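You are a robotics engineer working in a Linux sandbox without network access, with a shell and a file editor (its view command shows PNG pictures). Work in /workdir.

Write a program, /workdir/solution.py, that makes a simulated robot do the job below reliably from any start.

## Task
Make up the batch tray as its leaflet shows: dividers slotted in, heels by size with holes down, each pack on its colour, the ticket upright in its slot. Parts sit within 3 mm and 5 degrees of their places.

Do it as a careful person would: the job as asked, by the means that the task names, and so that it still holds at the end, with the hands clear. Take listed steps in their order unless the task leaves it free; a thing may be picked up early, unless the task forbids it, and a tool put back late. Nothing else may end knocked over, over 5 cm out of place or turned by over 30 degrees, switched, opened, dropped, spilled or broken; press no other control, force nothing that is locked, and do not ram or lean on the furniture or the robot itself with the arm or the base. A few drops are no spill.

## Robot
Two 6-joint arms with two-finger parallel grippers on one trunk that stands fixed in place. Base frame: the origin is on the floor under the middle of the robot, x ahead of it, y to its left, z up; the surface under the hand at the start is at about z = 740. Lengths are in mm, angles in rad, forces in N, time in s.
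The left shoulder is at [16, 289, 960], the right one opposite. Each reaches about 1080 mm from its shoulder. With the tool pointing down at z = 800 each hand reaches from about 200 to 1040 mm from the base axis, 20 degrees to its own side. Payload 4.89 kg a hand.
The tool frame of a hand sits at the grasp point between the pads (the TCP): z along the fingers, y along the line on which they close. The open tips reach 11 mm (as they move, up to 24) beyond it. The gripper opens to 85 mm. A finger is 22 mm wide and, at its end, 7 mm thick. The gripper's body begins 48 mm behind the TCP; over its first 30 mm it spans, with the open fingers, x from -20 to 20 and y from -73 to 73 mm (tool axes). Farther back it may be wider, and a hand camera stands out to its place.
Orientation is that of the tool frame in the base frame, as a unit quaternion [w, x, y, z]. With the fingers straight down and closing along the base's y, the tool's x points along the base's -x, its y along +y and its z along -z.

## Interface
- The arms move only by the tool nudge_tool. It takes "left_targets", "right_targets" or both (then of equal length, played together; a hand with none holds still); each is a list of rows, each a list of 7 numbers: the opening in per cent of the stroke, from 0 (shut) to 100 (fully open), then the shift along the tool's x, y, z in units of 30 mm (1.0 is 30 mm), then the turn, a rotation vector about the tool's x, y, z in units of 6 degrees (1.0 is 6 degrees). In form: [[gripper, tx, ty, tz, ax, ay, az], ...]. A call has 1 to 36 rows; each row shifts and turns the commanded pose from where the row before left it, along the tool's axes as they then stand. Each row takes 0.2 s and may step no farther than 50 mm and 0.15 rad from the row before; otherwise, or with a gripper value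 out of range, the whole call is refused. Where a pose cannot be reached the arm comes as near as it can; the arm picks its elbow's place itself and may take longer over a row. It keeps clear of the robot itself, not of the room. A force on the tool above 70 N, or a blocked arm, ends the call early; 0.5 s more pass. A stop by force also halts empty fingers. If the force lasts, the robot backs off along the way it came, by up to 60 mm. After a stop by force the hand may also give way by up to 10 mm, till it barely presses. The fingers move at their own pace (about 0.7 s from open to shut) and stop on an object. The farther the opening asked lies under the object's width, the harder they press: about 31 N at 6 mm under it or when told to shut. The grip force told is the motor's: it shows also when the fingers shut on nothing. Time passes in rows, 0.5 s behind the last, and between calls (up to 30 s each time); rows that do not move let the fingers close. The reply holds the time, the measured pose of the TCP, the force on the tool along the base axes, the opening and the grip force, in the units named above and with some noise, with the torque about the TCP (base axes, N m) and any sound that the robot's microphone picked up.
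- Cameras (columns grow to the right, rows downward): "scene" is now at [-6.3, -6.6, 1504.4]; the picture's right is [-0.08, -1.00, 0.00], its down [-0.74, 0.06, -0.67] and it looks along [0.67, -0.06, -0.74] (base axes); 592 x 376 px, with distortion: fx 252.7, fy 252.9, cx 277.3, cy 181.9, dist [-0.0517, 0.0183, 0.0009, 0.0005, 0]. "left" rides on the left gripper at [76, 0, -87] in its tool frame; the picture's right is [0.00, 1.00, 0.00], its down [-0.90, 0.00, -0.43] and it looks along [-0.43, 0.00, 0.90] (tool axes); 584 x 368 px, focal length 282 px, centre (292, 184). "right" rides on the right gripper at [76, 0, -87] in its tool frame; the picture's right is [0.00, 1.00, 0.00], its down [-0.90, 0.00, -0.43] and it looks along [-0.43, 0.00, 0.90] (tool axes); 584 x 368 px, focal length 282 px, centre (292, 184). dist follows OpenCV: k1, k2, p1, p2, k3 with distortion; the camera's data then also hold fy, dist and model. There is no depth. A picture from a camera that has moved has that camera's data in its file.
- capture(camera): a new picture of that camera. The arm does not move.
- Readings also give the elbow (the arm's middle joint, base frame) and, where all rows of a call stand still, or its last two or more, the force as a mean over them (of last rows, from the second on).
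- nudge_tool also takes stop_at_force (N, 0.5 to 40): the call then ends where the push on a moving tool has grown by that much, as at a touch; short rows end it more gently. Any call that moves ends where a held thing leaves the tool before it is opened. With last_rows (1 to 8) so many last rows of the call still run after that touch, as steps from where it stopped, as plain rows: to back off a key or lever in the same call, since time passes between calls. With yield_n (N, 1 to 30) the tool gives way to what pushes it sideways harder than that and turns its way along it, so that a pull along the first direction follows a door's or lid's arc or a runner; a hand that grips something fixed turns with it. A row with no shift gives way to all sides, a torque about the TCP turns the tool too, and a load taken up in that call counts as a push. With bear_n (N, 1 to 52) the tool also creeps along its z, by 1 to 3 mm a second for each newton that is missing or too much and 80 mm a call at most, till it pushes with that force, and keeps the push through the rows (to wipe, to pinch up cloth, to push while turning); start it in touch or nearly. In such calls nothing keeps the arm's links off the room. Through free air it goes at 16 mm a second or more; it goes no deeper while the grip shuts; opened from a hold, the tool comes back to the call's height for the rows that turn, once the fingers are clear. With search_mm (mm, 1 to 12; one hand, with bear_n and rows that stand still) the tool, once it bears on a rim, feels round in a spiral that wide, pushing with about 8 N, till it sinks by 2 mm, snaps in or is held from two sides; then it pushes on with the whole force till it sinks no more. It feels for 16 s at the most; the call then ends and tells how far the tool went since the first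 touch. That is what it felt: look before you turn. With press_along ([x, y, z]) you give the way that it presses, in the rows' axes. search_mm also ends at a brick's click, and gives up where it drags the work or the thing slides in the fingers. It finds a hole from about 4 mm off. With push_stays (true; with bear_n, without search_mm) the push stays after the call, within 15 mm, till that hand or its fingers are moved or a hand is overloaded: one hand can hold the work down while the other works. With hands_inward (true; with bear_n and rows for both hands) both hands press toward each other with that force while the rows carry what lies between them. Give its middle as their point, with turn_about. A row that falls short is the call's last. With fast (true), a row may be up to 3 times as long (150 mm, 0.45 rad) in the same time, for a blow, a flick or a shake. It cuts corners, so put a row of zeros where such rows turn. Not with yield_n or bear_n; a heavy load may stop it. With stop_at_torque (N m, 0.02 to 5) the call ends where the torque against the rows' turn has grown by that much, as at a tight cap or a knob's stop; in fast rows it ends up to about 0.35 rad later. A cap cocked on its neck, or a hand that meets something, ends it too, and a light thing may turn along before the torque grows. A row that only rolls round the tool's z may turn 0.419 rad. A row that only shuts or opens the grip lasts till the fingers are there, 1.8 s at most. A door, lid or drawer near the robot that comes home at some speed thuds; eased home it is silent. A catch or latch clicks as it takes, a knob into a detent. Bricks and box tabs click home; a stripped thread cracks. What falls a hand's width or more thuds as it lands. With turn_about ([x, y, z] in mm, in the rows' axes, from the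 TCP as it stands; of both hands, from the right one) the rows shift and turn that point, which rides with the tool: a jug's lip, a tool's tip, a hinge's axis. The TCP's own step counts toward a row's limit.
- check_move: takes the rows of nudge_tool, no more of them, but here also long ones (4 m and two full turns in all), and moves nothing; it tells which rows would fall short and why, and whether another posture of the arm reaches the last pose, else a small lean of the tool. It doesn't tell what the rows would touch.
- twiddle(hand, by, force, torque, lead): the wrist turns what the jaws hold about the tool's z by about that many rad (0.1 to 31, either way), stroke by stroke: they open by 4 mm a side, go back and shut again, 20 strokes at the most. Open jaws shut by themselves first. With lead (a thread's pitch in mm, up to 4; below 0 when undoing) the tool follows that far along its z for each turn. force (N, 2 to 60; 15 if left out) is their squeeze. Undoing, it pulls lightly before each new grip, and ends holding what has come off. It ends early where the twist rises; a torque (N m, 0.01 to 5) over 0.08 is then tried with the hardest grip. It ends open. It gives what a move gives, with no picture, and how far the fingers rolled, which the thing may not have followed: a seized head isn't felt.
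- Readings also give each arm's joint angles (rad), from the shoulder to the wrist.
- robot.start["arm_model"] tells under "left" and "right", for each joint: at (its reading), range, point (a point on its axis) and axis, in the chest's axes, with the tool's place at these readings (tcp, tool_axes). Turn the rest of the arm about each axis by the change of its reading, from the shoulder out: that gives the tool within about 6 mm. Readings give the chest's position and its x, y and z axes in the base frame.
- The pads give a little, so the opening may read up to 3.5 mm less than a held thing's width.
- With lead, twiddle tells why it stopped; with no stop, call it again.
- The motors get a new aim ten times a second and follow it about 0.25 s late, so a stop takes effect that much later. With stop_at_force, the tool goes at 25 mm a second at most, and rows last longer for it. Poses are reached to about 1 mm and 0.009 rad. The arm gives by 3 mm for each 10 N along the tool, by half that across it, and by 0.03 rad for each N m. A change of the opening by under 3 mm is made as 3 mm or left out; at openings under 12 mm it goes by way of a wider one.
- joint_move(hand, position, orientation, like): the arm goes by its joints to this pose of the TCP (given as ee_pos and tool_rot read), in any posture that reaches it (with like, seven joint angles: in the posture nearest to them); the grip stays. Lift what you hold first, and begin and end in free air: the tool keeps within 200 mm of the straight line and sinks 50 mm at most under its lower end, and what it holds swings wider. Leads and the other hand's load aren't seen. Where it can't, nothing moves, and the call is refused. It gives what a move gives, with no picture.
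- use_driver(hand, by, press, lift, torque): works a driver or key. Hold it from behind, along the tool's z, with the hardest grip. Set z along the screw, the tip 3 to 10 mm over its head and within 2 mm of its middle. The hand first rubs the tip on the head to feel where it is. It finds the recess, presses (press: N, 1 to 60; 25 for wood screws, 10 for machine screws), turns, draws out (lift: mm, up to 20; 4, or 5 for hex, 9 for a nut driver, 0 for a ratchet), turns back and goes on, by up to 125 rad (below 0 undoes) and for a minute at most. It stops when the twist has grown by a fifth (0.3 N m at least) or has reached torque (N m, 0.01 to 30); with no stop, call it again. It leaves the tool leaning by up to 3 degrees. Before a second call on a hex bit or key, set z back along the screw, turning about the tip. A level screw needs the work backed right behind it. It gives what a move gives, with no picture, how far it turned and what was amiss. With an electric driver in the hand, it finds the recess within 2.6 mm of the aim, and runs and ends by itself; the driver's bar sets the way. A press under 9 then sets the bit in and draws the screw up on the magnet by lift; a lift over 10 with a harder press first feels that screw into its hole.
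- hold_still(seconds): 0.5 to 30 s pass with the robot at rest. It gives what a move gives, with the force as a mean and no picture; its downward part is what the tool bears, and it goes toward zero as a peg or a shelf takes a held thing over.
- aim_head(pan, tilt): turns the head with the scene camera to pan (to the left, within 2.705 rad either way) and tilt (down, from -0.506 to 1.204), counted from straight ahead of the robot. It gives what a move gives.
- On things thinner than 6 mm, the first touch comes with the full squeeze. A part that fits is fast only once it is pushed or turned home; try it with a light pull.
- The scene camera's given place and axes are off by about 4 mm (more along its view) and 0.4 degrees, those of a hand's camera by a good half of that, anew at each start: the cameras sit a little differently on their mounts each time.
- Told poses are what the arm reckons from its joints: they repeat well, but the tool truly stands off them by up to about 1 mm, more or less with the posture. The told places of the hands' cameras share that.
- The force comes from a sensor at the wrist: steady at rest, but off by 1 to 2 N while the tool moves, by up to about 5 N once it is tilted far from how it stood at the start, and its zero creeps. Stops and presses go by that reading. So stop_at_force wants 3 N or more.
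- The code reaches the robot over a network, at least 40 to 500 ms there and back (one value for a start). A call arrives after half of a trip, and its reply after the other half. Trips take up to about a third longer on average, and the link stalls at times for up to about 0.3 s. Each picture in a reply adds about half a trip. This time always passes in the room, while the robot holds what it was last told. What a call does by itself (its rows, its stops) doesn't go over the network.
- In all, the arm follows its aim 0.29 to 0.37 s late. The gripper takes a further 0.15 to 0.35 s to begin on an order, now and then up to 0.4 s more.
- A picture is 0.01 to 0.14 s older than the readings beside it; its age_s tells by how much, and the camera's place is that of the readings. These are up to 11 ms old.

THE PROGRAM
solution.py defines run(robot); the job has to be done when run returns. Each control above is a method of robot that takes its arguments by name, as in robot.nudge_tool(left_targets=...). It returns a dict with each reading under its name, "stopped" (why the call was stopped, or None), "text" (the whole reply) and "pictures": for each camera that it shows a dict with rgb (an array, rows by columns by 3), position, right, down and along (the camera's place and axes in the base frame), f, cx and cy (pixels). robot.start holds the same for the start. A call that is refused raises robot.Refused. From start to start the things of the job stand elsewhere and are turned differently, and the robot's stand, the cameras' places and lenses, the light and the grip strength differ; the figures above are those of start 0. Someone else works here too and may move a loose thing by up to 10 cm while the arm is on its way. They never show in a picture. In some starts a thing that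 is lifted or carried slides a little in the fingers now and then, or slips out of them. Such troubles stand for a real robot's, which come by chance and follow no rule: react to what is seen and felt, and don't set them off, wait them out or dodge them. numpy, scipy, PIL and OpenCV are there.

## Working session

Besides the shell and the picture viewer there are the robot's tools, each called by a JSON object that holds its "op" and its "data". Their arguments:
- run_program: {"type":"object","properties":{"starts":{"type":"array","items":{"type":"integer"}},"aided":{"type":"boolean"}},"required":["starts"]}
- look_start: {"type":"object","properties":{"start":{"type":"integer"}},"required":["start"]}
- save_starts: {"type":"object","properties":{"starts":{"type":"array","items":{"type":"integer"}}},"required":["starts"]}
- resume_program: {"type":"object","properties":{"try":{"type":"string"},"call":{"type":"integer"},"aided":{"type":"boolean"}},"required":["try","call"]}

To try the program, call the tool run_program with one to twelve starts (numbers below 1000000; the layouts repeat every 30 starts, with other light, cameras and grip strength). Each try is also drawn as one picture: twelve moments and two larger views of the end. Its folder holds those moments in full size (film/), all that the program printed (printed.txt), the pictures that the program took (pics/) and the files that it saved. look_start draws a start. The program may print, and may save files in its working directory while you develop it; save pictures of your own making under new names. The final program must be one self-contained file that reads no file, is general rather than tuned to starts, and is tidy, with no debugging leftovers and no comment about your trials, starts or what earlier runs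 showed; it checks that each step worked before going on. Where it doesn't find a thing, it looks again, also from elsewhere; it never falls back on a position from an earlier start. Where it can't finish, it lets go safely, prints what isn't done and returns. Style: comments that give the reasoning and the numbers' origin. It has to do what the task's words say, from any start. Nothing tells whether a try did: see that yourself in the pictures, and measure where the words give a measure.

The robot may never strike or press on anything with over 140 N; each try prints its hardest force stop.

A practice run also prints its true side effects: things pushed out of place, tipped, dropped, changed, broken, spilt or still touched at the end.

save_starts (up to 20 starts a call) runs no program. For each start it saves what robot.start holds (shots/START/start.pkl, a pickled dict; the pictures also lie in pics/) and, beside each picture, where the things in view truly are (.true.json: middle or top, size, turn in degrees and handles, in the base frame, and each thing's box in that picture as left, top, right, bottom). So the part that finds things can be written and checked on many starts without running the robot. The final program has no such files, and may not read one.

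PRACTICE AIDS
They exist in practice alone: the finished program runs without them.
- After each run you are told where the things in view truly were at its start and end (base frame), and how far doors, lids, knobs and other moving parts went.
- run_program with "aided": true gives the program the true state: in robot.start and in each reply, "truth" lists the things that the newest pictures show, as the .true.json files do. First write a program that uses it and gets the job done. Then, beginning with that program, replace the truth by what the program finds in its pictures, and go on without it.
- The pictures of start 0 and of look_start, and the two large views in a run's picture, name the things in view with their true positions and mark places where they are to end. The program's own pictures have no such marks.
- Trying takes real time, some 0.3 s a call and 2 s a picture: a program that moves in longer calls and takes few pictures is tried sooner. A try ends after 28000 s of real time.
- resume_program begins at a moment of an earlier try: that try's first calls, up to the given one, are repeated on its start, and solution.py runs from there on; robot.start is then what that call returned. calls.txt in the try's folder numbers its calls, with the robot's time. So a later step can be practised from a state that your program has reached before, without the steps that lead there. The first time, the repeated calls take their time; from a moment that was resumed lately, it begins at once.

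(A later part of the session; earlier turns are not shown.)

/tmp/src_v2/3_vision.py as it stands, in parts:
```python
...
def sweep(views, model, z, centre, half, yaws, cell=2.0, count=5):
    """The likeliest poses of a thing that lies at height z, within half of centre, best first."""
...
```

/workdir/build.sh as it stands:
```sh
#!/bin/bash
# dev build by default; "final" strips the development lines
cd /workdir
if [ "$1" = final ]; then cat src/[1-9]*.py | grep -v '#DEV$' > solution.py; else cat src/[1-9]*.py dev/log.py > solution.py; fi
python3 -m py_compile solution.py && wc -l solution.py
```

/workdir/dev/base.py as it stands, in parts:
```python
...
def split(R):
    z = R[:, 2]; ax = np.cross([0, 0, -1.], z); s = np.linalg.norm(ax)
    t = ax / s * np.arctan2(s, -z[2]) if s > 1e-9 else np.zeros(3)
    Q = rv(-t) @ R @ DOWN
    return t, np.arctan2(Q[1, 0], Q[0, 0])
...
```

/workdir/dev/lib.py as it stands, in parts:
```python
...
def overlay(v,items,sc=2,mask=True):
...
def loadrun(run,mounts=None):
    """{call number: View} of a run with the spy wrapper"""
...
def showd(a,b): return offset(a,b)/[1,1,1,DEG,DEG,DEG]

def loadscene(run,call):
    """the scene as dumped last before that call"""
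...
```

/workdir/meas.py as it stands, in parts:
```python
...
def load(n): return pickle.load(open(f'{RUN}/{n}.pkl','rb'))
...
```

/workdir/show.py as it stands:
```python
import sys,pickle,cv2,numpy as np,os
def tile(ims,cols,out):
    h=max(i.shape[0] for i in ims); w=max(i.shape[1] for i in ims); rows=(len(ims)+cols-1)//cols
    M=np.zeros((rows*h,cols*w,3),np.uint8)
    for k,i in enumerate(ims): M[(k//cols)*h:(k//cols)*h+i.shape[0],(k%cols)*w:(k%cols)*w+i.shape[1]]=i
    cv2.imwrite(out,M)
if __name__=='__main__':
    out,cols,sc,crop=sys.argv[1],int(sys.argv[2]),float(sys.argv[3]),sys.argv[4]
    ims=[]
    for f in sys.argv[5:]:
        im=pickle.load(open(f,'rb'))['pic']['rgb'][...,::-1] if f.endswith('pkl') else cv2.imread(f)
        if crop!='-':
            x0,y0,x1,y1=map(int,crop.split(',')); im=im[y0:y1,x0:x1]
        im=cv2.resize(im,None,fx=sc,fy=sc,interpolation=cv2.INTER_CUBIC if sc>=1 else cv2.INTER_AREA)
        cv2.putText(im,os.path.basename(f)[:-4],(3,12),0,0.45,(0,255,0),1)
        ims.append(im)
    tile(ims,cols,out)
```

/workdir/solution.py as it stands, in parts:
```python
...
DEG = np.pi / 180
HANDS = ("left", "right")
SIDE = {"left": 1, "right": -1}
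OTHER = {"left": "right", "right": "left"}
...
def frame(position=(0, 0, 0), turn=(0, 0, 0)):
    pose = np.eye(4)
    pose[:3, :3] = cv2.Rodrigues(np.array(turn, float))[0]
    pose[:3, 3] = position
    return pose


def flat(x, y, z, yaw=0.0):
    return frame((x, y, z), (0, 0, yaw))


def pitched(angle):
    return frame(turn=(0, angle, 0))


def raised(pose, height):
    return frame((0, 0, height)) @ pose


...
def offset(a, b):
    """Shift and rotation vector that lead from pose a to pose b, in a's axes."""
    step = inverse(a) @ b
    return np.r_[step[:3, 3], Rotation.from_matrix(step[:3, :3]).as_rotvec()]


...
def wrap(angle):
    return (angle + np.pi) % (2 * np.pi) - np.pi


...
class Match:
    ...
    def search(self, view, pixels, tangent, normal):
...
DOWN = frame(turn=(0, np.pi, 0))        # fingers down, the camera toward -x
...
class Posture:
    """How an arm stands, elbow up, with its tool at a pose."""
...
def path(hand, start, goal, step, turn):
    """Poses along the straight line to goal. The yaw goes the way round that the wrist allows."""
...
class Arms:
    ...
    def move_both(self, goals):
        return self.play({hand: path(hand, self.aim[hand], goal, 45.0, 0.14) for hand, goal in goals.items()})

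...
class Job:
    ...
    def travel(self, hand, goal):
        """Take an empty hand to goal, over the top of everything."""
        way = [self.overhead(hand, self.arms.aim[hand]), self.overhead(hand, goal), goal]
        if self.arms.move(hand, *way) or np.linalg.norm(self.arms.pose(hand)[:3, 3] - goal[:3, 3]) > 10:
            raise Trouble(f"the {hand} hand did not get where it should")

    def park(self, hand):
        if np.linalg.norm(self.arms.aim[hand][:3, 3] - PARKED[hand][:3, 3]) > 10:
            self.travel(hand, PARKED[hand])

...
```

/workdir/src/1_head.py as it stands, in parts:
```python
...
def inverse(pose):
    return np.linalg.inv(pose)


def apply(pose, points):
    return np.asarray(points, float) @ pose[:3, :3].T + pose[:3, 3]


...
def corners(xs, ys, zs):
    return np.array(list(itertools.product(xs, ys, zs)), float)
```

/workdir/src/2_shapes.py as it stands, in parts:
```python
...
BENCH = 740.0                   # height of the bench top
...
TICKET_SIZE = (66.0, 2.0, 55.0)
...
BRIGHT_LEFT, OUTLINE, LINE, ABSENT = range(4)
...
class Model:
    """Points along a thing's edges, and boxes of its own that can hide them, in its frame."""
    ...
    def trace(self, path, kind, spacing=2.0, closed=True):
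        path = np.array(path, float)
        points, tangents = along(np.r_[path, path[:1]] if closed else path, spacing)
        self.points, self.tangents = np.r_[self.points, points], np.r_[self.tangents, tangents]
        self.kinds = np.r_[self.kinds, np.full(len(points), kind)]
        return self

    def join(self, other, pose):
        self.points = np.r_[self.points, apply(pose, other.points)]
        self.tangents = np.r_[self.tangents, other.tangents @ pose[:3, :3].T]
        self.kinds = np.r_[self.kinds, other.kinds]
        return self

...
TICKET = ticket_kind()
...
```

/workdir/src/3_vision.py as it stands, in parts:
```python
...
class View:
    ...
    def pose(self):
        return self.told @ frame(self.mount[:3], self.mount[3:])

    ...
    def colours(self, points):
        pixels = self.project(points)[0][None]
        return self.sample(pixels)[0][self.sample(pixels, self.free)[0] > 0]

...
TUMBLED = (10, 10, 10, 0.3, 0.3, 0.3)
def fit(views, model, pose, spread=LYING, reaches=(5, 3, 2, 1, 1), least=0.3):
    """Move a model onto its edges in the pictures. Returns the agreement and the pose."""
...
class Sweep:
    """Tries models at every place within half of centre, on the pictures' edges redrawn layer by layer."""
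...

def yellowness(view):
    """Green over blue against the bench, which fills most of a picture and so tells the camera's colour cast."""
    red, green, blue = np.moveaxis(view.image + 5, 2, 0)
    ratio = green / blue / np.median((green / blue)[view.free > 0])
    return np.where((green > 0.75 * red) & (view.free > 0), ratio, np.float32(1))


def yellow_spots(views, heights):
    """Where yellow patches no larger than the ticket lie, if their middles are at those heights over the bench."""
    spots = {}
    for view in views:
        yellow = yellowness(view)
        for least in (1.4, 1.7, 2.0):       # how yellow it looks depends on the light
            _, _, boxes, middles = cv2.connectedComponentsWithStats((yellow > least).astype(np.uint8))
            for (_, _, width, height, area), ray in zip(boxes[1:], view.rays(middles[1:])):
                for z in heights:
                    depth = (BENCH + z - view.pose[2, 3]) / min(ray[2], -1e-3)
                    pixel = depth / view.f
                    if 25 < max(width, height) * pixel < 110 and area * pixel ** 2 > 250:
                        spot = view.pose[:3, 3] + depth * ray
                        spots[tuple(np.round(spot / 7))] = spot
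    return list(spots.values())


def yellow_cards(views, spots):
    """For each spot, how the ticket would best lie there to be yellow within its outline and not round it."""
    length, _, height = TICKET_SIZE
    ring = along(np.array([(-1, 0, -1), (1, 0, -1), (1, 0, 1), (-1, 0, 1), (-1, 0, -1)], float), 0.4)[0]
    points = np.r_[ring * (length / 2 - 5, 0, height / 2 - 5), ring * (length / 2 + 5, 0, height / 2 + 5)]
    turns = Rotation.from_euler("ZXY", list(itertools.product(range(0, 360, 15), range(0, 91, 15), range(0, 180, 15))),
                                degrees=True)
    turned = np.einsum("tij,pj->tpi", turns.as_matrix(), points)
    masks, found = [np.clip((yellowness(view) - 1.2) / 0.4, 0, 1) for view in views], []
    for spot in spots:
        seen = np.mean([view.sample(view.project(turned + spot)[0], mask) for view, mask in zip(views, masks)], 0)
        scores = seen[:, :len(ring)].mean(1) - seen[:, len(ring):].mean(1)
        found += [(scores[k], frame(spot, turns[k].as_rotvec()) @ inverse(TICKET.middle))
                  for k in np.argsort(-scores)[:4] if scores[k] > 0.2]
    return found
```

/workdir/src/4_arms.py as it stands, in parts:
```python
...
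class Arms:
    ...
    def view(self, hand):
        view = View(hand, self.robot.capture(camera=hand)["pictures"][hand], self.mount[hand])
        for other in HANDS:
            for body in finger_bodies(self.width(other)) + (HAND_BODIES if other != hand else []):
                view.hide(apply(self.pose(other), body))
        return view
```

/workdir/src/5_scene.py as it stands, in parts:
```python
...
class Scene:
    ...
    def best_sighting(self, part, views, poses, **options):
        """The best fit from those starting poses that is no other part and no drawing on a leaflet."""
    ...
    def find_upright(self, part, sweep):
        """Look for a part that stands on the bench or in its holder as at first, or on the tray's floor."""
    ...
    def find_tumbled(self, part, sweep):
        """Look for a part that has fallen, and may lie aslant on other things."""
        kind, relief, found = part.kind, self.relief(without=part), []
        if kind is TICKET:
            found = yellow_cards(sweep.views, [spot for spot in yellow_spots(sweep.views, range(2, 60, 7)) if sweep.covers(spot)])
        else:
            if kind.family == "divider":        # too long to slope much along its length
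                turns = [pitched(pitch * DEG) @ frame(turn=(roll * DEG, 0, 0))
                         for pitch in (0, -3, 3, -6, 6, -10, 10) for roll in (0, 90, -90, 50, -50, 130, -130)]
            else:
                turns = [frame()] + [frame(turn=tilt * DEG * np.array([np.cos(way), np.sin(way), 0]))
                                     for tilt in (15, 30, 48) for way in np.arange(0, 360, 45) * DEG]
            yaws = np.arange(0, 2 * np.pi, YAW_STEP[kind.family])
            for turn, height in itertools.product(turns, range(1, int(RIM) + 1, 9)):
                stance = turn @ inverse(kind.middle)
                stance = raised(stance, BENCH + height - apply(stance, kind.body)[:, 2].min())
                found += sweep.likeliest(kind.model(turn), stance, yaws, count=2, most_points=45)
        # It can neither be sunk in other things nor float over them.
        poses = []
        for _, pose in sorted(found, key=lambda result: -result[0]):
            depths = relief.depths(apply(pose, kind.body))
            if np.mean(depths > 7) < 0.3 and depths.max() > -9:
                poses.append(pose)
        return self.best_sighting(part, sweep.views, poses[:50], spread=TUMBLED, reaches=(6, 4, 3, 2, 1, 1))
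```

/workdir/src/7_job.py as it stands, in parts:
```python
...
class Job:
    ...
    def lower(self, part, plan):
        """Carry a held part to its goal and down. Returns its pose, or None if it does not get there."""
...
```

View /workdir/v/a.png

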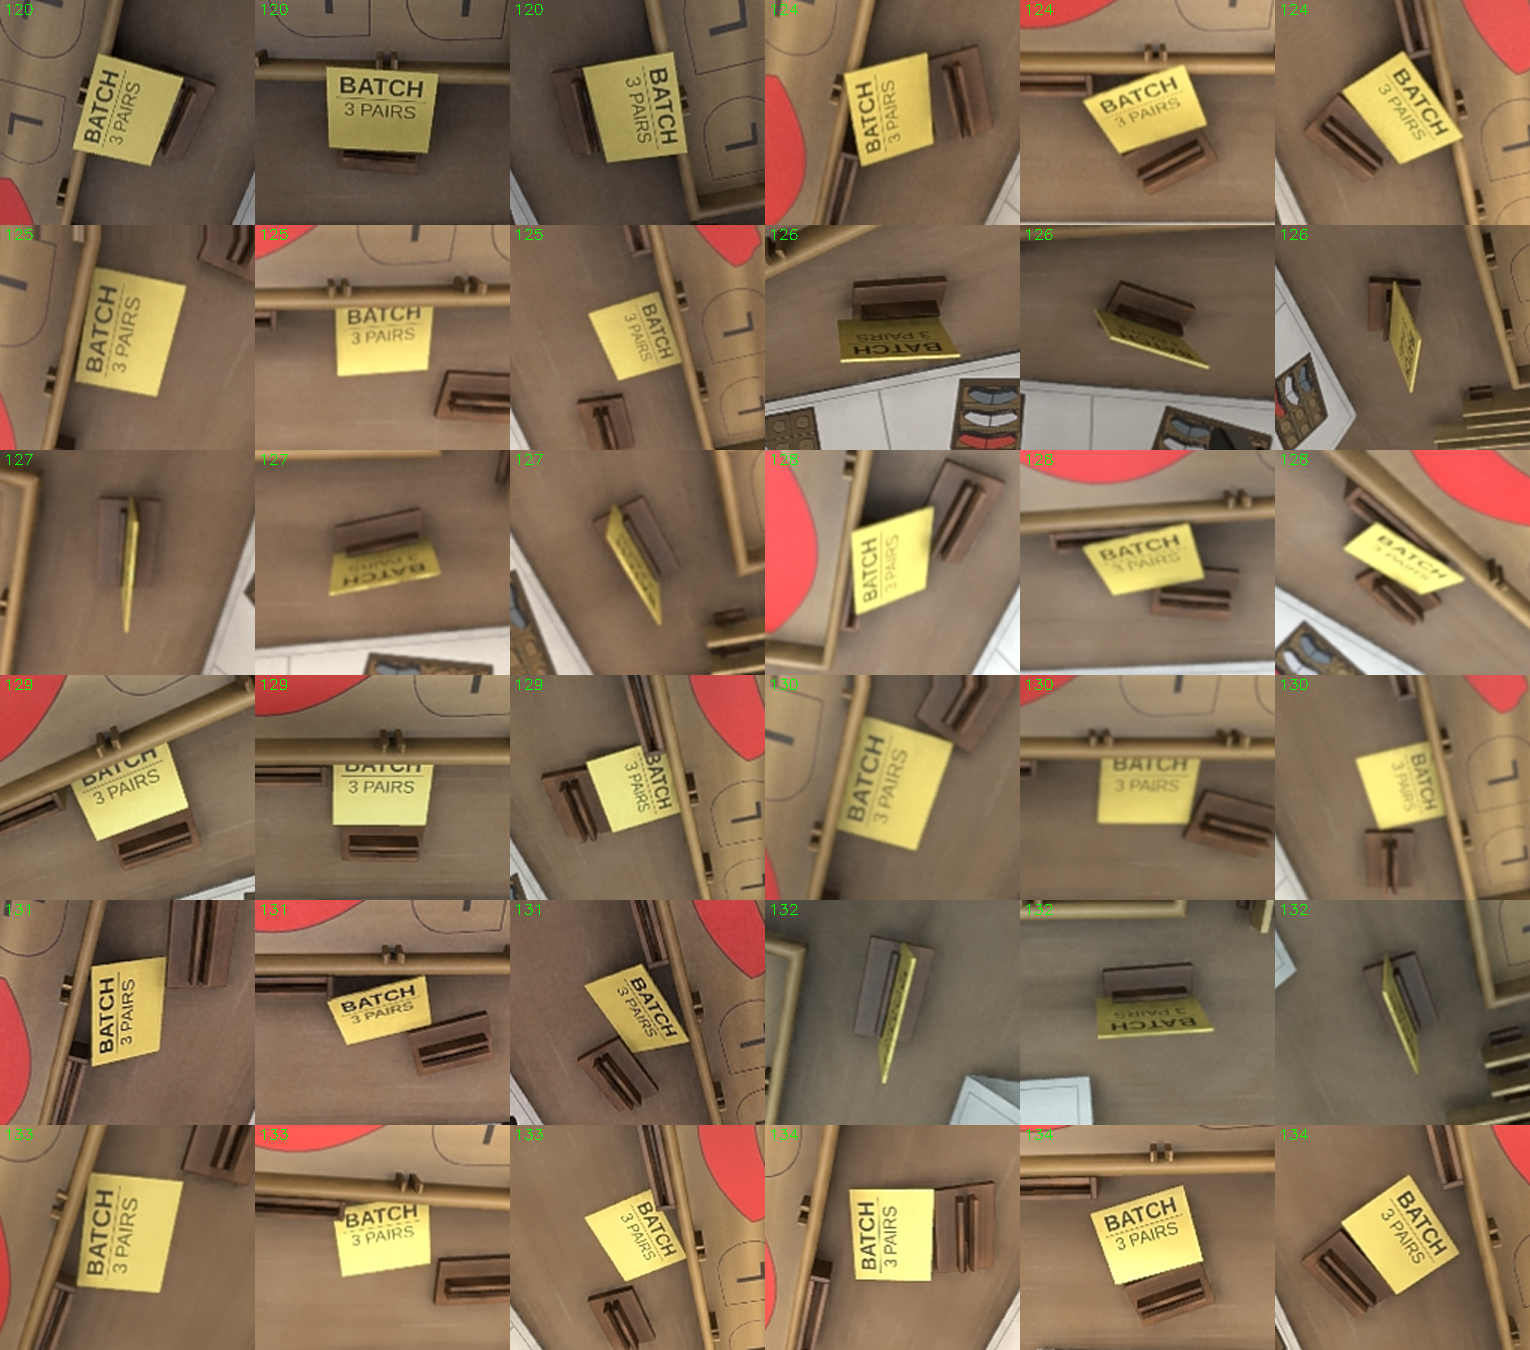

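```bash
cd /workdir && ./build.sh && cat >> solution.py <<'E'

def run(robot):
    job=Job(robot); arms=job.arms
    arms.move_both({h:flat(500,420*SIDE[h],1000)@DOWN for h in HANDS})
    first=True; f=open('probe.txt','w')
    for hand in HANDS:
        job.park(OTHER[hand]); job.travel(hand,flat(500,100*SIDE[hand],950)@DOWN)
        for x,y,yaw,tilt,flip in itertools.product((400,480,580),(-150,-250,-350),(-45,-20,0,20,45),(0,25),(1,-1)):
            tool=flat(x-4,y,741,yaw*DEG)@pitched(-(90-tilt)*DEG)@flat(0,0,0,flip*np.pi/2)@DOWN@frame((0,0,-20))
            back=tool@frame((0,0,-30))
            way=[arms.aim[hand]]+path(hand,arms.aim[hand],raised(back,120),150,0.4)+[back,tool]
            rows=[[50]+(offset(a,b)/np.repeat([30,6*DEG],3)).tolist() for a,b in zip(way,way[1:])]
            try: r=robot.check_move(**{hand+'_targets':rows})
            except robot.Refused as e: r={'text':'REFUSED '+str(e)}
            if first: print(r); first=False
            P=Posture(hand,tool)
            print(hand,x,y,yaw,tilt,flip,len(rows),'r%.0f s%.0f roll%.0f off%.0f'%(P.radius,P.stretch,P.roll/DEG,wrap(yaw*DEG-P.heading)/DEG),'|',r['text'].replace('\n',' '),file=f,flush=True)
E
```

```text
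1920 solution.py
```

{"op": "run_program", "data": {"starts": [122], "aided": true}}

```text
start 122: the program ran to its end; ended at 100 s after 365 calls; force stops 0; side effects: none; picture: runs/020_start122/film.png
truly, at the start (base frame, mm): wooden batch tray middle [580.0, -2.0, 754.0], turned -94.0 degrees; small bare heel middle [637.0, -486.0, 748.0], turned 179.0 degrees; small bare heel middle [783.0, 368.0, 748.0], turned 154.0 degrees; banded pack of grey covers middle [508.0, -286.0, 751.0], turned -63.0 degrees; medium bare heel middle [454.0, 351.0, 749.0], turned 101.0 degrees; medium bare heel middle [628.0, -416.0, 749.0], turned -2.0 degrees; banded pack of white covers middle [785.0, -286.0, 751.0], turned -70.0 degrees; large bare heel middle [743.0, -417.0, 751.0], turned 40.0 degrees; large bare heel middle [549.0, 380.0, 751.0], turned -78.0 degrees; banded pack of red covers middle [625.0, -297.0, 751.0], turned -84.0 degrees; long divider middle [618.0, 299.0, 757.0], turned -2.0 degrees; short divider middle [617.0, 239.0, 757.0], turned -2.0 degrees; long divider middle [617.0, 269.0, 757.0], turned -2.0 degrees; short divider middle [616.0, 209.0, 757.0], turned -2.0 degrees; yellow batch ticket middle [766.0, 61.0, 775.0], turned -77.0 degrees; divider rack middle [617.0, 254.0, 747.0], turned -92.0 degrees
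truly, at the end (base frame, mm): wooden batch tray middle [580.0, -2.0, 754.0], turned -94.0 degrees; small bare heel middle [637.0, -486.0, 748.0], turned 179.0 degrees; small bare heel middle [783.0, 368.0, 748.0], turned 154.0 degrees; banded pack of grey covers middle [508.0, -286.0, 751.0], turned -63.0 degrees; medium bare heel middle [454.0, 351.0, 749.0], turned 101.0 degrees; medium bare heel middle [628.0, -416.0, 749.0], turned -2.0 degrees; banded pack of white covers middle [785.0, -286.0, 751.0], turned -70.0 degrees; large bare heel middle [743.0, -417.0, 751.0], turned 40.0 degrees; large bare heel middle [549.0, 380.0, 751.0], turned -78.0 degrees; banded pack of red covers middle [625.0, -297.0, 751.0], turned -84.0 degrees; long divider middle [618.0, 299.0, 757.0], turned -2.0 degrees; short divider middle [617.0, 239.0, 757.0], turned -2.0 degrees; long divider middle [617.0, 269.0, 757.0], turned -2.0 degrees; short divider middle [616.0, 209.0, 757.0], turned -2.0 degrees; yellow batch ticket middle [766.0, 61.0, 775.0], turned -77.0 degrees; address label middle [653.0, 535.0, 815.0], turned -90.0 degrees
ure reaches the last pose from here; it does with the tool turned by [-0.122, -0.122, -0.192] rad about the base axes)", 'truth': [{'name': 'wooden batch tray', 'centre': [580.0, -2.0, 754.0], 'size': [336.0, 264.0, 28.0], 'yaw': -94.0, 'tilt': 0, 'foot_top_z': [740.0, 768.0]}, {'name': 'small bare heel', 'centre': [637.0, -486.0, 748.0], 'size': [46.0, 39.0, 16.0], 'yaw': 179.0, 'tilt': 0, 'foot_top_z': [740.0, 756.0]}, {'name': 'small bare heel', 'centre': [783.0, 368.0, 748.0], 'size': [46.0, 39.0, 16.0], 'yaw': 154.0, 'tilt': 0, 'foot_top_z': [740.0, 756.0]}, {'name': 'banded pack of grey covers', 'centre': [508.0, -286.0, 751.0], 'size':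 [128.0, 50.0, 22.0], 'yaw': -63.0, 'tilt': 0, 'foot_top_z': [740.0, 762.0]}, {'name': 'medium bare heel', 'centre': [454.0, 351.0, 749.0], 'size': [53.0, 45.0, 19.0], 'yaw': 101.0, 'tilt': 0, 'foot_top_z': [740.0, 759.0]}, {'name': 'medium bare heel', 'centre': [628.0, -416.0, 749.0], 'size': [53.0, 45.0, 19.0], 'yaw': -2.0, 'tilt': 0, 'foot_top_z': [740.0, 759.0]}, {'name': 'banded pack of white covers', 'centre': [785.0, -286.0, 751.0], 'size': [136.0, 50.0, 22.0], 'yaw': -70.0, 'tilt': 0, 'foot_top_z': [740.0, 762.0]}, {'name': 'large bare heel', 'centre': [743.0, -417.0, 751.0], 'size': [60.0, 51.0, 22.0], 'yaw': 40.0, 'tilt': 0, 'foot_top_z': [740.0, 762.0]}, {'name': 'large bare heel', 'centre': [549.0, 380.0, 751.0], 'size': [60.0, 51.0, 22.0], 'yaw': -78.0, 'tilt': 0, 'foot_top_z': [740.0, 762.0]}, {'name': 'banded pack of red covers', 'centre': [625.0, -297.0, 751.0], 'size': [146.0, 49.0, 22.0], 'yaw': -84.0, 'tilt': 0, 'foot_top_z': [740.0, 762.0]}, {'name': 'long divider', 'centre': [618.0, 299.0, 757.0], 'size': [319.0, 4.0, 22.0], 'yaw': -2.0, 'tilt': 0, 'foot_top_z': [746.0, 768.0]}, {'name': 'short divider', 'centre': [617.0, 239.0, 757.0], 'size': [233.0, 4.0, 22.0], 'yaw': -2.0, 'tilt': 0, 'foot_top_z': [746.0, 768.0]}, {'name': 'long divider', 'centre': [617.0, 269.0, 757.0], 'size': [319.0, 4.0, 22.0], 'yaw': -2.0, 'tilt': 0, 'foot_top_z': [746.0, 768.0]}, {'name': 'short divider', 'centre': [616.0, 209.0, 757.0], 'size': [233.0, 4.0, 22.0], 'yaw': -2.0, 'tilt': 0, 'foot_top_z': [746.0, 768.0]}, {'name': 'yellow batch ticket', 'centre': [766.0, 61.0, 775.0], 'size': [66.0, 2.0, 55.0], 'yaw': -77.0, 'tilt': 0, 'foot_top_z': [748.0, 803.0]}, {'name': 'divider rack', 'centre': [617.0, 254.0, 747.0], 'size': [110.0, 214.0, 15.0], 'yaw': -92.0, 'tilt': 0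, 'foot_top_z': [740.0, 755.0]}], 'pictures': {}}
```

```bash
cd /workdir && head -c 900 runs/020_start122/printed.txt; echo; cut -d'|' -f2 runs/020_start122/probe.txt | sed 's/[-0-9.]\+/N/g' | cut -c1-200 | sort | uniq -c | sort -rn | head -12
```

```text
{'stopped': None, 'text': "left hand would fall short: row 5, 6, 7, 8 (row 5: the arm would meet the robot's body; short by 4.0 mm and 0.017 rad; no clear posture reaches the last pose from here; it does with the tool turned by [-0.122, -0.122, -0.192] rad about the base axes)", 'left hand would fall short': "row 5, 6, 7, 8 (row 5: the arm would meet the robot's body; short by 4.0 mm and 0.017 rad; no clear posture reaches the last pose from here; it does with the tool turned by [-0.122, -0.122, -0.192] rad about the base axes)", 'truth': [{'name': 'wooden batch tray', 'centre': [580.0, -2.0, 754.0], 'size': [336.0, 264.0, 28.0], 'yaw': -94.0, 'tilt': 0, 'foot_top_z': [740.0, 768.0]}, {'name': 'small bare heel', 'centre': [637.0, -486.0, 748.0], 'size': [46.0, 39.0, 16.0], 'yaw': 179.0, 'tilt': 0, 'foot_top_z': [740.0, 756.0]}, {'name': 'small bare heel', 'centre': [783.0, 368.0, 748.0],
     86  every row is in reach
     19  right hand would fall short: row N, N, N, N (row N: the arm would meet the robot's body; short by N mm and N rad; another posture of the arm reaches the last pose)
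     16  right hand would fall short: row N, N, N, N (row N: the arm would meet the robot's body; short by N mm and N rad; no clear posture reaches the last pose from here; it does with the tool turned by [N,
     15  right hand would fall short: row N, N, N, N, N (row N: the arm would meet the robot's body; short by N mm and N rad; no clear posture reaches the last pose from here; it does with the tool turned by 
     15  left hand would fall short: row N, N, N, N (row N: the arm would meet the robot's body; short by N mm and N rad; no clear posture reaches the last pose from here; it does with the tool turned by [N, 
     14  right hand would fall short: row N, N, N (row N: joint N at its end (N is at the shoulder); short by N mm and N rad; another posture of the arm reaches the last pose)
     14  right hand would fall short: row N, N (row N: the arm would meet the robot's body; short by N mm and N rad; no clear posture reaches the last pose from here; it does with the tool turned by [N, N, N]
     12  left hand would fall short: row N, N (row N: the arm would meet the robot's body; short by N mm and N rad; no clear posture reaches the last pose from here; it does with the tool turned by [N, N, N] 
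     11  right hand would fall short: row N, N, N (row N: the arm would meet the robot's body; short by N mm and N rad; no clear posture reaches the last pose from here; it does with the tool turned by [N, N,
     10  left hand would fall short: row N, N, N, N, N (row N: the arm would meet the other arm; short by N mm and N rad; no clear posture reaches the last pose from here; it does with the tool turned by [N, 
     10  left hand would fall short: row N, N, N, N (row N: the arm would meet the other arm; short by N mm and N rad; no clear posture reaches the last pose from here; it does with the tool turned by [N, N, 
      9  left hand would fall short: row N, N, N (row N: the arm would meet the robot's body; short by N mm and N rad; no clear posture reaches the last pose from here; it does with the tool turned by [N, N, 
```

```bash
cd /workdir && python3 - <<'E'
import re,collections
T=collections.defaultdict(dict)
for l in open('runs/020_start122/probe.txt'):
    a,b=l.split('|'); w=a.split()
    c='.' if 'every row' in b else 'B' if "robot's body" in b else 'A' if 'other arm' in b else 'J' if 'joint' in b else 'S' if 'itself' in b or 'own' in b else '?'
    if c!='.' and 'another posture' in b: c=c.lower()
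    T[(w[0],w[4],w[1],w[2])][(w[3],w[5])]=c
print('yaw -45 -20 0 20 45 (flip +,-)')
for k in sorted(T,key=lambda k:(k[0],int(k[1]),int(k[2]),-int(k[3]))):
    print(k,' '.join(T[k][(y,'1')]+T[k][(y,'-1')] for y in ('-45','-20','0','20','45')))
E
grep -v "every row\|robot's body\|other arm" runs/020_start122/probe.txt | cut -c1-200 | awk 'NR%8==0'
```

```text
yaw -45 -20 0 20 45 (flip +,-)
('left', '0', '400', '-150') BB BB BB BA AA
('left', '0', '400', '-250') BB BB BA AA AA
('left', '0', '400', '-350') BB BB AA AA AA
('left', '0', '480', '-150') .. bb BB AA BB
('left', '0', '480', '-250') .. bb BB AA BB
('left', '0', '480', '-350') .. bb AA AA J?
('left', '0', '580', '-150') .. .. .. BB BB
('left', '0', '580', '-250') .. .. .. BJ BB
('left', '0', '580', '-350') .. .. BB JJ JB
('left', '25', '400', '-150') BB BB BB AA AA
('left', '25', '400', '-250') BB BB AA AA AA
('left', '25', '400', '-350') bb AA AA AA JJ
('left', '25', '480', '-150') .. bb BB AA BB
('left', '25', '480', '-250') .. bb AA aa aa
('left', '25', '480', '-350') .. aa AA aa JJ
('left', '25', '580', '-150') .. .. .. .. bb
('left', '25', '580', '-250') .. .. .. .. JJ
('left', '25', '580', '-350') .. .. .. .. JJ
('right', '0', '400', '-150') BB BB BB JB BB
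('right', '0', '400', '-250') BB BB BB BB BB
('right', '0', '400', '-350') JB BB BB BB BB
('right', '0', '480', '-150') BB BB BB jj bb
('right', '0', '480', '-250') JJ bb JJ Bb BB
('right', '0', '480', '-350') BB bb BB BB bb
('right', '0', '580', '-150') JJ .. jj jj jj
('right', '0', '580', '-250') BB jj jj jj jj
('right', '0', '580', '-350') BB jj jj jj .?
('right', '25', '400', '-150') .b BB BB bb bb
('right', '25', '400', '-250') .j BB bb BB BB
('right', '25', '400', '-350') BB bb BB BB bb
('right', '25', '480', '-150') .j BB BB jj bb
('right', '25', '480', '-250') .. BB bb bb BB
('right', '25', '480', '-350') bb bb bb bb BB
('right', '25', '580', '-150') .. .. .. .. ..
('right', '25', '580', '-250') .. .. .. .. ..
('right', '25', '580', '-350') .. .. jj bb ..
left 580 -250 45 25 1 15 r907 s811 roll-150 off104 | left hand would fall short: row 13, 14, 15 (row 13: joint 3 at its end (1 is at the shoulder); short by 6.0 mm and 0.052 rad; no clear posture reac
right 400 -250 -45 25 -1 15 r377 s279 roll-175 off-88 | right hand would fall short: row 15 (row 15: joint 6 at its end (1 is at the shoulder); short by 27.0 mm and 0.0 rad; another posture of the arm
right 480 -250 -45 0 -1 12 r424 s513 roll-90 off-84 | right hand would fall short: row 10, 11, 12 (row 10: joint 5 at its end (1 is at the shoulder); short by 15.0 mm and 0.297 rad; no clear posture r
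right 580 -150 20 0 -1 9 r325 s435 roll-90 off11 | right hand would fall short: row 7, 8, 9 (row 7: joint 4 at its end (1 is at the shoulder); short by 15.0 mm and 0.244 rad; another posture of the ar
right 580 -250 20 0 -1 9 r282 s404 roll-90 off32 | right hand would fall short: row 6, 7, 8, 9 (row 6: joint 4 at its end (1 is at the shoulder); short by 7.0 mm and 0.07 rad; another posture of the a
right 580 -350 0 25 -1 9 r287 s289 roll-84 off14 | right hand would fall short: row 8 (row 8: joint 4 at its end (1 is at the shoulder); short by 48.0 mm and 0.0 rad; another posture of the arm reache
```

```bash
cd /workdir && ./build.sh && cat >> solution.py <<'E'

def run(robot):
    job=Job(robot); arms=job.arms
    arms.move_both({h:flat(500,420*SIDE[h],1000)@DOWN for h in HANDS})
    f=open('probe.txt','w')
    for hand in HANDS:
        job.park(OTHER[hand]); job.travel(hand,flat(480,-100 if hand=='left' else -200,900)@DOWN)
        for x,y,yaw,tilt,flip in itertools.product((385,430,480),(-130,-230,-330,-430),(-45,-20,0,20,45),(35,45,55),(1,-1)):
            if hand=='left' and (yaw>0 or y<-350): continue
            tool=flat(x+8,y,738,yaw*DEG)@pitched(-(90-tilt)*DEG)@flat(0,0,0,flip*np.pi/2)@DOWN@frame((0,0,-20))
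            back=tool@frame((0,0,-30))
            way=[arms.aim[hand]]+path(hand,arms.aim[hand],raised(back,60),150,0.4)+[back,tool]
            rows=[[50]+(offset(a,b)/np.repeat([30,6*DEG],3)).tolist() for a,b in zip(way,way[1:])]
            try: r=robot.check_move(**{hand+'_targets':rows})
            except robot.Refused as e: r={'text':'REFUSED '+str(e)}
            P=Posture(hand,tool)
            print(hand,x,y,yaw,tilt,flip,len(rows),'r%.0f s%.0f roll%.0f off%.0f'%(P.radius,P.stretch,P.roll/DEG,wrap(yaw*DEG-P.heading)/DEG),'|',r['text'].replace('\n',' '),file=f,flush=True)
    print(list(r))
E
cat > t20.py <<'E'
import re,collections,sys
T=collections.defaultdict(dict)
for l in open(sys.argv[1]+'/probe.txt'):
    a,b=l.split('|'); w=a.split()
    c='.' if 'every row' in b else 'B' if "robot's body" in b else 'A' if 'other arm' in b else re.search(r'joint (\d)',b).group(1) if 'joint' in b else 'S' if 'itself' in b or 'own' in b else '?'
    T[(w[0],w[1],w[2])][(w[4],w[3],w[5])]=c
print('tilt 35 | 45 | 55; yaw -45 -20 0 20 45 (flip +,-)')
for k in T:
    print(k,' | '.join(' '.join(T[k].get((t,y,'1'),'')+T[k].get((t,y,'-1'),'') for y in ('-45','-20','0','20','45')) for t in ('35','45','55')))
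E
```

```text
1920 solution.py
```

{"op": "run_program", "data": {"starts": [122], "aided": true}}

```text
start 122: the program ran to its end; ended at 141 s after 527 calls; force stops 0; side effects: none; picture: runs/021_start122/film.png
truly, at the start (base frame, mm): wooden batch tray middle [580.0, -2.0, 754.0], turned -94.0 degrees; small bare heel middle [637.0, -486.0, 748.0], turned 179.0 degrees; small bare heel middle [783.0, 368.0, 748.0], turned 154.0 degrees; banded pack of grey covers middle [508.0, -286.0, 751.0], turned -63.0 degrees; medium bare heel middle [454.0, 351.0, 749.0], turned 101.0 degrees; medium bare heel middle [628.0, -416.0, 749.0], turned -2.0 degrees; banded pack of white covers middle [785.0, -286.0, 751.0], turned -70.0 degrees; large bare heel middle [743.0, -417.0, 751.0], turned 40.0 degrees; large bare heel middle [549.0, 380.0, 751.0], turned -78.0 degrees; banded pack of red covers middle [625.0, -297.0, 751.0], turned -84.0 degrees; long divider middle [618.0, 299.0, 757.0], turned -2.0 degrees; short divider middle [617.0, 239.0, 757.0], turned -2.0 degrees; long divider middle [617.0, 269.0, 757.0], turned -2.0 degrees; short divider middle [616.0, 209.0, 757.0], turned -2.0 degrees; yellow batch ticket middle [766.0, 61.0, 775.0], turned -77.0 degrees; divider rack middle [617.0, 254.0, 747.0], turned -92.0 degrees
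truly, at the end (base frame, mm): wooden batch tray middle [580.0, -2.0, 754.0], turned -94.0 degrees; small bare heel middle [637.0, -486.0, 748.0], turned 179.0 degrees; small bare heel middle [783.0, 368.0, 748.0], turned 154.0 degrees; banded pack of grey covers middle [508.0, -286.0, 751.0], turned -63.0 degrees; medium bare heel middle [454.0, 351.0, 749.0], turned 101.0 degrees; medium bare heel middle [628.0, -416.0, 749.0], turned -2.0 degrees; banded pack of white covers middle [785.0, -286.0, 751.0], turned -70.0 degrees; large bare heel middle [549.0, 380.0, 751.0], turned -78.0 degrees; banded pack of red covers middle [625.0, -297.0, 751.0], turned -84.0 degrees; long divider middle [618.0, 299.0, 757.0], turned -2.0 degrees; short divider middle [617.0, 239.0, 757.0], turned -2.0 degrees; long divider middle [617.0, 269.0, 757.0], turned -2.0 degrees; short divider middle [616.0, 209.0, 757.0], turned -2.0 degrees; yellow batch ticket middle [766.0, 61.0, 775.0], turned -77.0 degrees; address label middle [653.0, 535.0, 815.0], turned -90.0 degrees; feed plate middle [560.0, -560.0, 761.0], turned 0.0 degrees
['stopped', 'text', 'every row is in reach', 'truth', 'pictures']
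```

```bash
cd /workdir && python3 t20.py runs/021_start122
```

```text
tilt 35 | 45 | 55; yaw -45 -20 0 20 45 (flip +,-)
('left', '385', '-130') BB BB BB   | .. .. ..   | .. .. ..  
('left', '385', '-230') BB BB AA   | .. .. AA   | .. .. AA  
('left', '385', '-330') BB AA AA   | .. AA AA   | .. AA AA  
('left', '430', '-130') .. BB BB   | .. .. ..   | .. .. ..  
('left', '430', '-230') .. BB AA   | .. .. AA   | .. .. ..  
('left', '430', '-330') .. AA AA   | .. AA AA   | .. .. AA  
('left', '480', '-130') .. .. ..   | .. .. ..   | .. .. ..  
('left', '480', '-230') .. .. AA   | .. .. ..   | .. .. ..  
('left', '480', '-330') .. .. AA   | .. .. AA   | .. .. ..  
('right', '385', '-130') .. BB BB BB BB | .. .. .. BB BB | .6 .. .. .. ..
('right', '385', '-230') .6 BB BB BB BB | .. .. BB BB BB | .. .. BB BB BB
('right', '385', '-330') BB BB BB BB BB | .. BB BB BB BB | .. BB BB BB BB
('right', '385', '-430') BB BB BB BB BB | BB BB BB BB BB | BB BB BB BB BB
('right', '430', '-130') .. BB BB BB BB | .6 .. .. .. .. | .. .. .. .. ..
('right', '430', '-230') .. BB BB BB BB | .. .. BB BB BB | .. .. .. BB BB
('right', '430', '-330') BB BB BB BB BB | .. BB BB BB BB | .. BB BB BB BB
('right', '430', '-430') BB BB BB BB BB | BB BB BB BB .. | .. BB BB BB ..
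('right', '480', '-130') .6 .. BB BB .. | .. .. .. .. .. | .. .. .. .. ..
('right', '480', '-230') .. BB BB BB BB | .. .. .. BB .. | .. .. .. .. ..
('right', '480', '-330') .. BB BB BB BB | .. .. BB BB .. | .. .. .. BB ..
('right', '480', '-430') .. BB BB BB .. | .. BB BB BB .. | .. .. BB BB 6.
```

```bash
cd /workdir && cat > t21.py <<'E'
exec(open('dev/lib.py').read())
ims=[]
def green(view):
    red, green, blue = np.moveaxis(view.image + 5, 2, 0)
    r=green**2/red/blue
    return r/np.median(r[view.free>0])
for r in ['runs/016_start112','runs/014_start51']+sorted(glob.glob('runs/019*')):
    _,mounts=pickle.load(open(r+'/cal.pickle','rb')); V=loadrun(r,mounts)
    v=V[331] if '112' in r else V[419] if 'start51' in r else list(V.values())[-2]
    g=green(v)
    im=np.zeros(g.shape+(3,),np.uint8)
    for t,c in ((1.2,(90,40,40)),(1.3,(160,60,60)),(1.4,(0,160,0)),(1.6,(0,200,200)),(2.0,(0,0,255))): im[g>t]=c
    ims.append(cv2.resize(np.hstack([v.rgb[:290,100:484,::-1],im[:290,100:484]]),None,fx=.62,fy=.62,interpolation=cv2.INTER_AREA))
ims.append(ims[0]*0)
cv2.imwrite('v/a.png',np.vstack([np.hstack(ims[i:i+3]) for i in range(0,15,3)]))
E
python3 t21.py
```

```text
(no output)
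```

View /workdir/v/a.png

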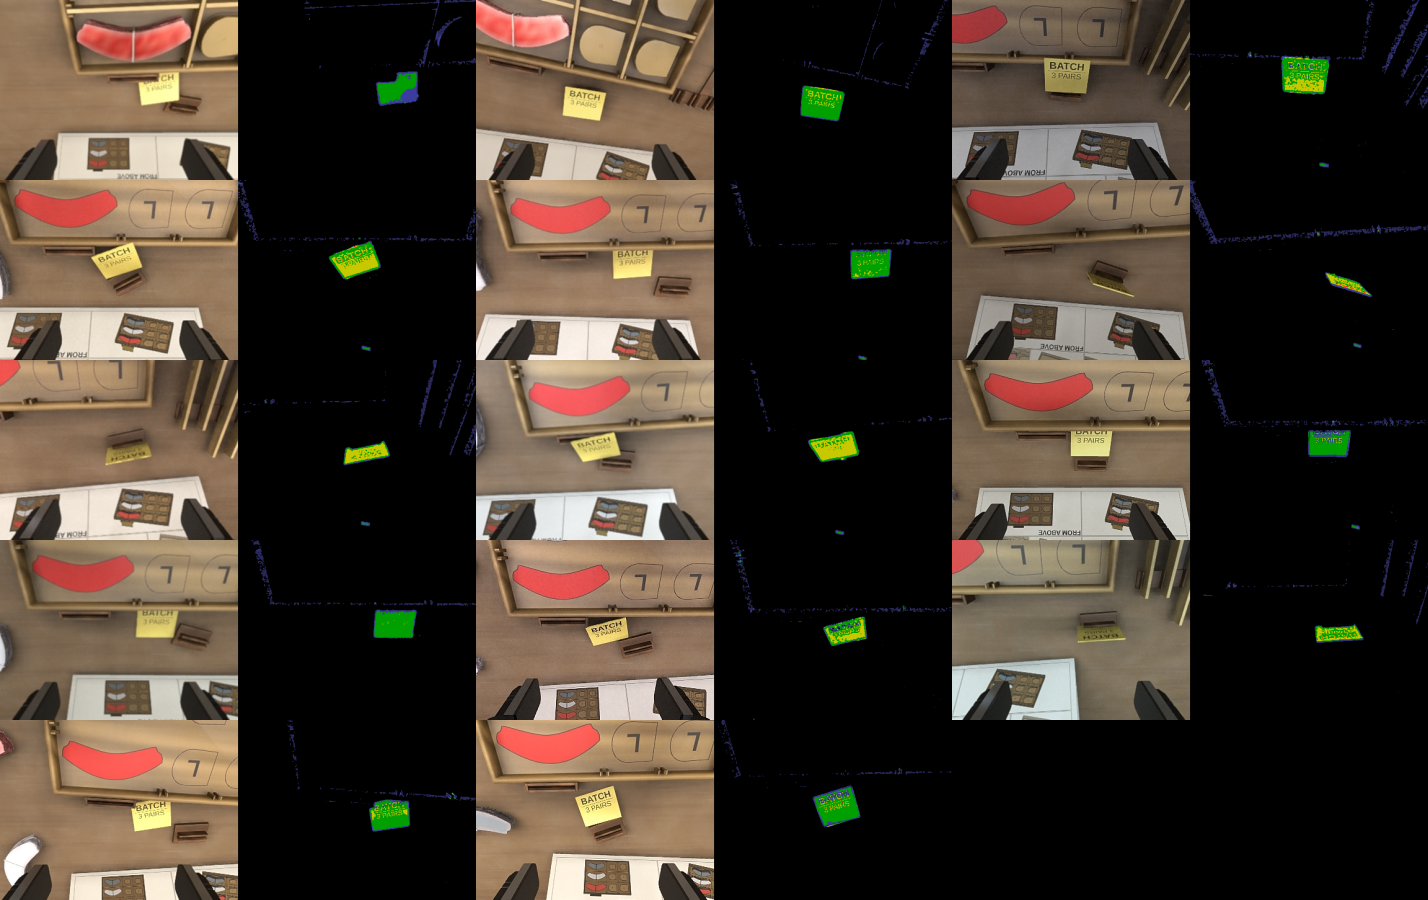

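```bash
cd /workdir && python3 - <<'E'
p='src/3_vision.py'; s=open(p).read()
old=s[s.index("def yellowness"):s.index("def yellow_spots")]
new='''def yellowness(view):
    """Green over the mean of red and blue, against the picture's median, which tells the camera's colour cast.

    Bench, paper and steel come to 1, the tray's wood to 1.2 at most, and the ticket to 1.3 or more even in a glare.
    """
    red, green, blue = np.moveaxis(view.image + 5, 2, 0)
    ratio = green ** 2 / (red * blue)
    return np.where((red > 0.75 * green) & (view.free > 0), ratio / np.median(ratio[view.free > 0]), np.float32(1))


'''
s=s.replace(old,new)
s=s.replace("for least in (1.4, 1.7, 2.0):       # how yellow it looks depends on the light","for least in (1.25, 1.45):      # how yellow it looks depends on the light")
s=s.replace("np.clip((yellowness(view) - 1.2) / 0.4, 0, 1)","np.clip((yellowness(view) - 1.1) / 0.25, 0, 1)")
s+='''

def top_up(views, pose):
    """The ticket's pose, turned end for end if need be: its heading is printed near its top, and its foot is blank."""
    length, _, height = TICKET_SIZE
    band = corners(np.linspace(-0.35, 0.35, 24) * length, (0,), np.linspace(0.7, 0.86, 5) * height)
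    turned = pose @ TICKET.middle @ pitched(np.pi) @ inverse(TICKET.middle)
    # The brightest picture of a band counts, since a wall may hide it in another.
    return min(pose, turned, key=lambda pose: max(
        (colours.mean() for view in views if len(colours := view.colours(apply(pose, band)))), default=0))
'''
open(p,'w').write(s)
p='src/5_scene.py'; s=open(p).read()
s=s.replace("""        return self.best_sighting(part, sweep.views, poses[:50], spread=TUMBLED, reaches=(6, 4, 3, 2, 1, 1))""",
"""        score, pose = self.best_sighting(part, sweep.views, poses[:50], spread=TUMBLED, reaches=(6, 4, 3, 2, 1, 1))
        return score, top_up(sweep.views, pose) if score and kind is TICKET else pose""")
open(p,'w').write(s)
E
cat > t16.py <<'E'
exec(open('dev/lib.py').read())
ims=[]
for r in sorted(glob.glob('runs/019*')):
    sc,part,mounts=loadscene(r,999); views=list(loadrun(r,mounts).values())[-3:]
    t=[t for v in views for t in v.truth if t['name']=='yellow batch ticket'][0]
    sw=Sweep(views,part.near[:2],130,78); t0=time.time()
    su,pu=sc.find_upright(part,sw)
    s,p=sc.find_tumbled(part,sw)
    print(r[-3:],'upright %.2f tumbled %.2f'%(su,s),((p@TICKET.middle)[:3,3]-t['centre'],'tilt %.1f true'%np.degrees(np.arccos(p[2,2])),t['tilt'],'top dir %.0f'%np.degrees(np.arctan2(p[1,2],p[0,2])),t['yaw']) if s else None,'%.0fs'%(time.time()-t0))
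E
python3 t16.py
```

```text
120 upright 0.52 tumbled 0.99 (array([-0.41, -0.79,  0.85]), 'tilt 84.2 true', 83, 'top dir 177', -93.0) 3s
124 upright 0.48 tumbled 0.95 (array([-0.2 ,  0.38,  0.33]), 'tilt 68.5 true', 67, 'top dir -157', -69.0) 2s
125 upright 0.45 tumbled 0.90 (array([ 0.28,  0.57, -0.09]), 'tilt 90.5 true', 90, 'top dir -175', -85.0) 2s
126 upright 0.72 tumbled 0.92 (array([-0.33,  0.25,  0.72]), 'tilt 19.4 true', 18, 'top dir 165', -110.0) 2s
127 upright 0.95 tumbled 0.95 (array([ 0.92, -0.08,  0.6 ]), 'tilt 179.9 true', 0, 'top dir -143', -78.0) 2s
128 upright 0.37 tumbled 0.85 (array([-0.29, -0.52,  0.03]), 'tilt 63.9 true', 61, 'top dir -162', -75.0) 2s
129 upright 0.41 tumbled 0.81 (array([ 1.48, -0.48,  2.24]), 'tilt 90.2 true', 99, 'top dir 180', -90.0) 2s
130 upright 0.41 tumbled 0.87 (array([ 0.17, -0.36,  0.47]), 'tilt 88.9 true', 90, 'top dir -180', -90.0) 2s
131 upright 0.52 tumbled 0.99 (array([ 0.15, -0.09, -0.4 ]), 'tilt 63.2 true', 62, 'top dir -164', -74.0) 2s
132 upright 0.76 tumbled 0.88 (array([0.68, 1.09, 0.72]), 'tilt 179.5 true', 0, 'top dir 83', -86.0) 2s
133 upright 0.44 tumbled 0.92 (array([-0.35,  0.22,  0.09]), 'tilt 90.4 true', 90, 'top dir -170', -80.0) 2s
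134 upright 0.60 tumbled 1.00 (array([-0.07,  0.24,  0.08]), 'tilt 98.8 true', 98, 'top dir -162', -72.0) 2s
```

```bash
cd /workdir && cat > t22.py <<'E'
exec(open('dev/lib.py').read())
ims=[]
for r in sorted(glob.glob('runs/019*')):
    sc,part,mounts=loadscene(r,999); V=list(loadrun(r,mounts).values())[:12]
    slope,start=sc.surroundings.edge
    line=Model().trace([(0,-500,0),(0,500,0)],OUTLINE,5,closed=False)
    p0=flat(start,0,BENCH,-np.arctan(slope))
    s,p=fit(V[:6],line,p0,spread=(10,0,0,0,0,.01),reaches=(8,6,4,3,2,1))
    per=[fit([v],line,p,spread=(10,0,0,0,0,0),reaches=(3,2,1),least=.1) for v in V]
    print(r[-3:],'start %.1f slope %.3f'%(start,slope),'fit %.2f'%s,showd(p0,p)[[0,5]],'tray-edge %.0f'%(sc.tray[0,3]-p[0,3]),' '.join('%.1f(%.0f)'%(showd(p,q)[0],v.pose[0,3]-p[0,3]) for (sc_,q),v in zip(per,V) if sc_>.3))
    if len(ims)<4: ims.append(overlay(V[5 if len(ims)%2 else 3],[(line,p)],sc=1.3))
cv2.imwrite('v/a.png',np.vstack([np.hstack(ims[:2]),np.hstack(ims[2:])]))
E
python3 t22.py
```

```text
120 start 450.0 slope 0.000 fit 0.86 [ 0.46 -0.03] tray-edge 194 0.5(391) 0.1(391) -0.2(120) 0.1(121) 0.9(180) 0.9(190) 0.0(181) 1.3(190)
124 start 450.0 slope 0.000 fit 0.70 [1.16 0.03] tray-edge 198 0.1(390) 0.2(390) 0.2(116) -0.3(119) 0.0(186) -0.5(195) 0.3(183) 0.4(196)
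125 start 450.0 slope 0.000 fit 0.74 [0.95 0.02] tray-edge 190 0.1(389) -0.0(388) -0.2(119) 0.0(121) 0.4(171) 0.4(185) 0.7(172) 1.6(182)
126 start 594.0 slope 0.000 fit 0.93 [ 6.44 -0.03] tray-edge 174 -0.1(240) 0.3(241) 0.2(-32) -0.2(-31) 0.4(160) -0.2(171) 0.5(160) 1.1(172)
127 start 410.0 slope 0.000 fit 0.06 [1.22 0.02] tray-edge 171 
128 start 550.0 slope 0.000 fit 0.95 [ 1.81 -0.03] tray-edge 184 0.4(286) 0.7(289) -0.1(18) -0.3(21) 0.8(168) 0.7(180) 0.6(167) 0.1(183)
129 start 550.0 slope 0.000 fit 0.89 [0.16 0.11] tray-edge 199 -0.4(292) 1.1(287) 0.3(22) -0.3(19) 1.6(185) 0.9(201) -0.0(189) 0.4(198)
130 start 498.0 slope 0.000 fit 0.61 [2.44 0.05] tray-edge 199 -0.3(338) -0.2(340) 1.3(71) -0.0(69) 0.4(183) -0.0(194) 0.2(181) 0.3(198)
131 start 450.0 slope 0.000 fit 0.63 [1.29 0.05] tray-edge 185 0.0(388) 0.1(386) 0.1(119) -0.1(122) 0.2(167) -0.7(184) 0.4(167) 0.9(182)
132 start 502.0 slope 0.000 fit 0.86 [-0.82  0.02] tray-edge 183 -0.6(337) -0.1(339) 0.7(69) -0.3(70) 0.0(166) -0.4(178) 0.9(164) 0.9(179)
133 start 450.0 slope 0.000 fit 0.89 [1.55 0.06] tray-edge 175 0.2(389) 0.2(385) 0.0(117) -0.2(117) -0.0(155) -1.1(175) -0.0(160) 0.3(170)
134 start 450.0 slope 0.000 fit 0.80 [ 0.1  -0.03] tray-edge 181 0.1(388) -0.2(390) -0.2(118) 0.5(122) 1.4(164) 2.2(176) 0.3(163) 1.2(179)
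```

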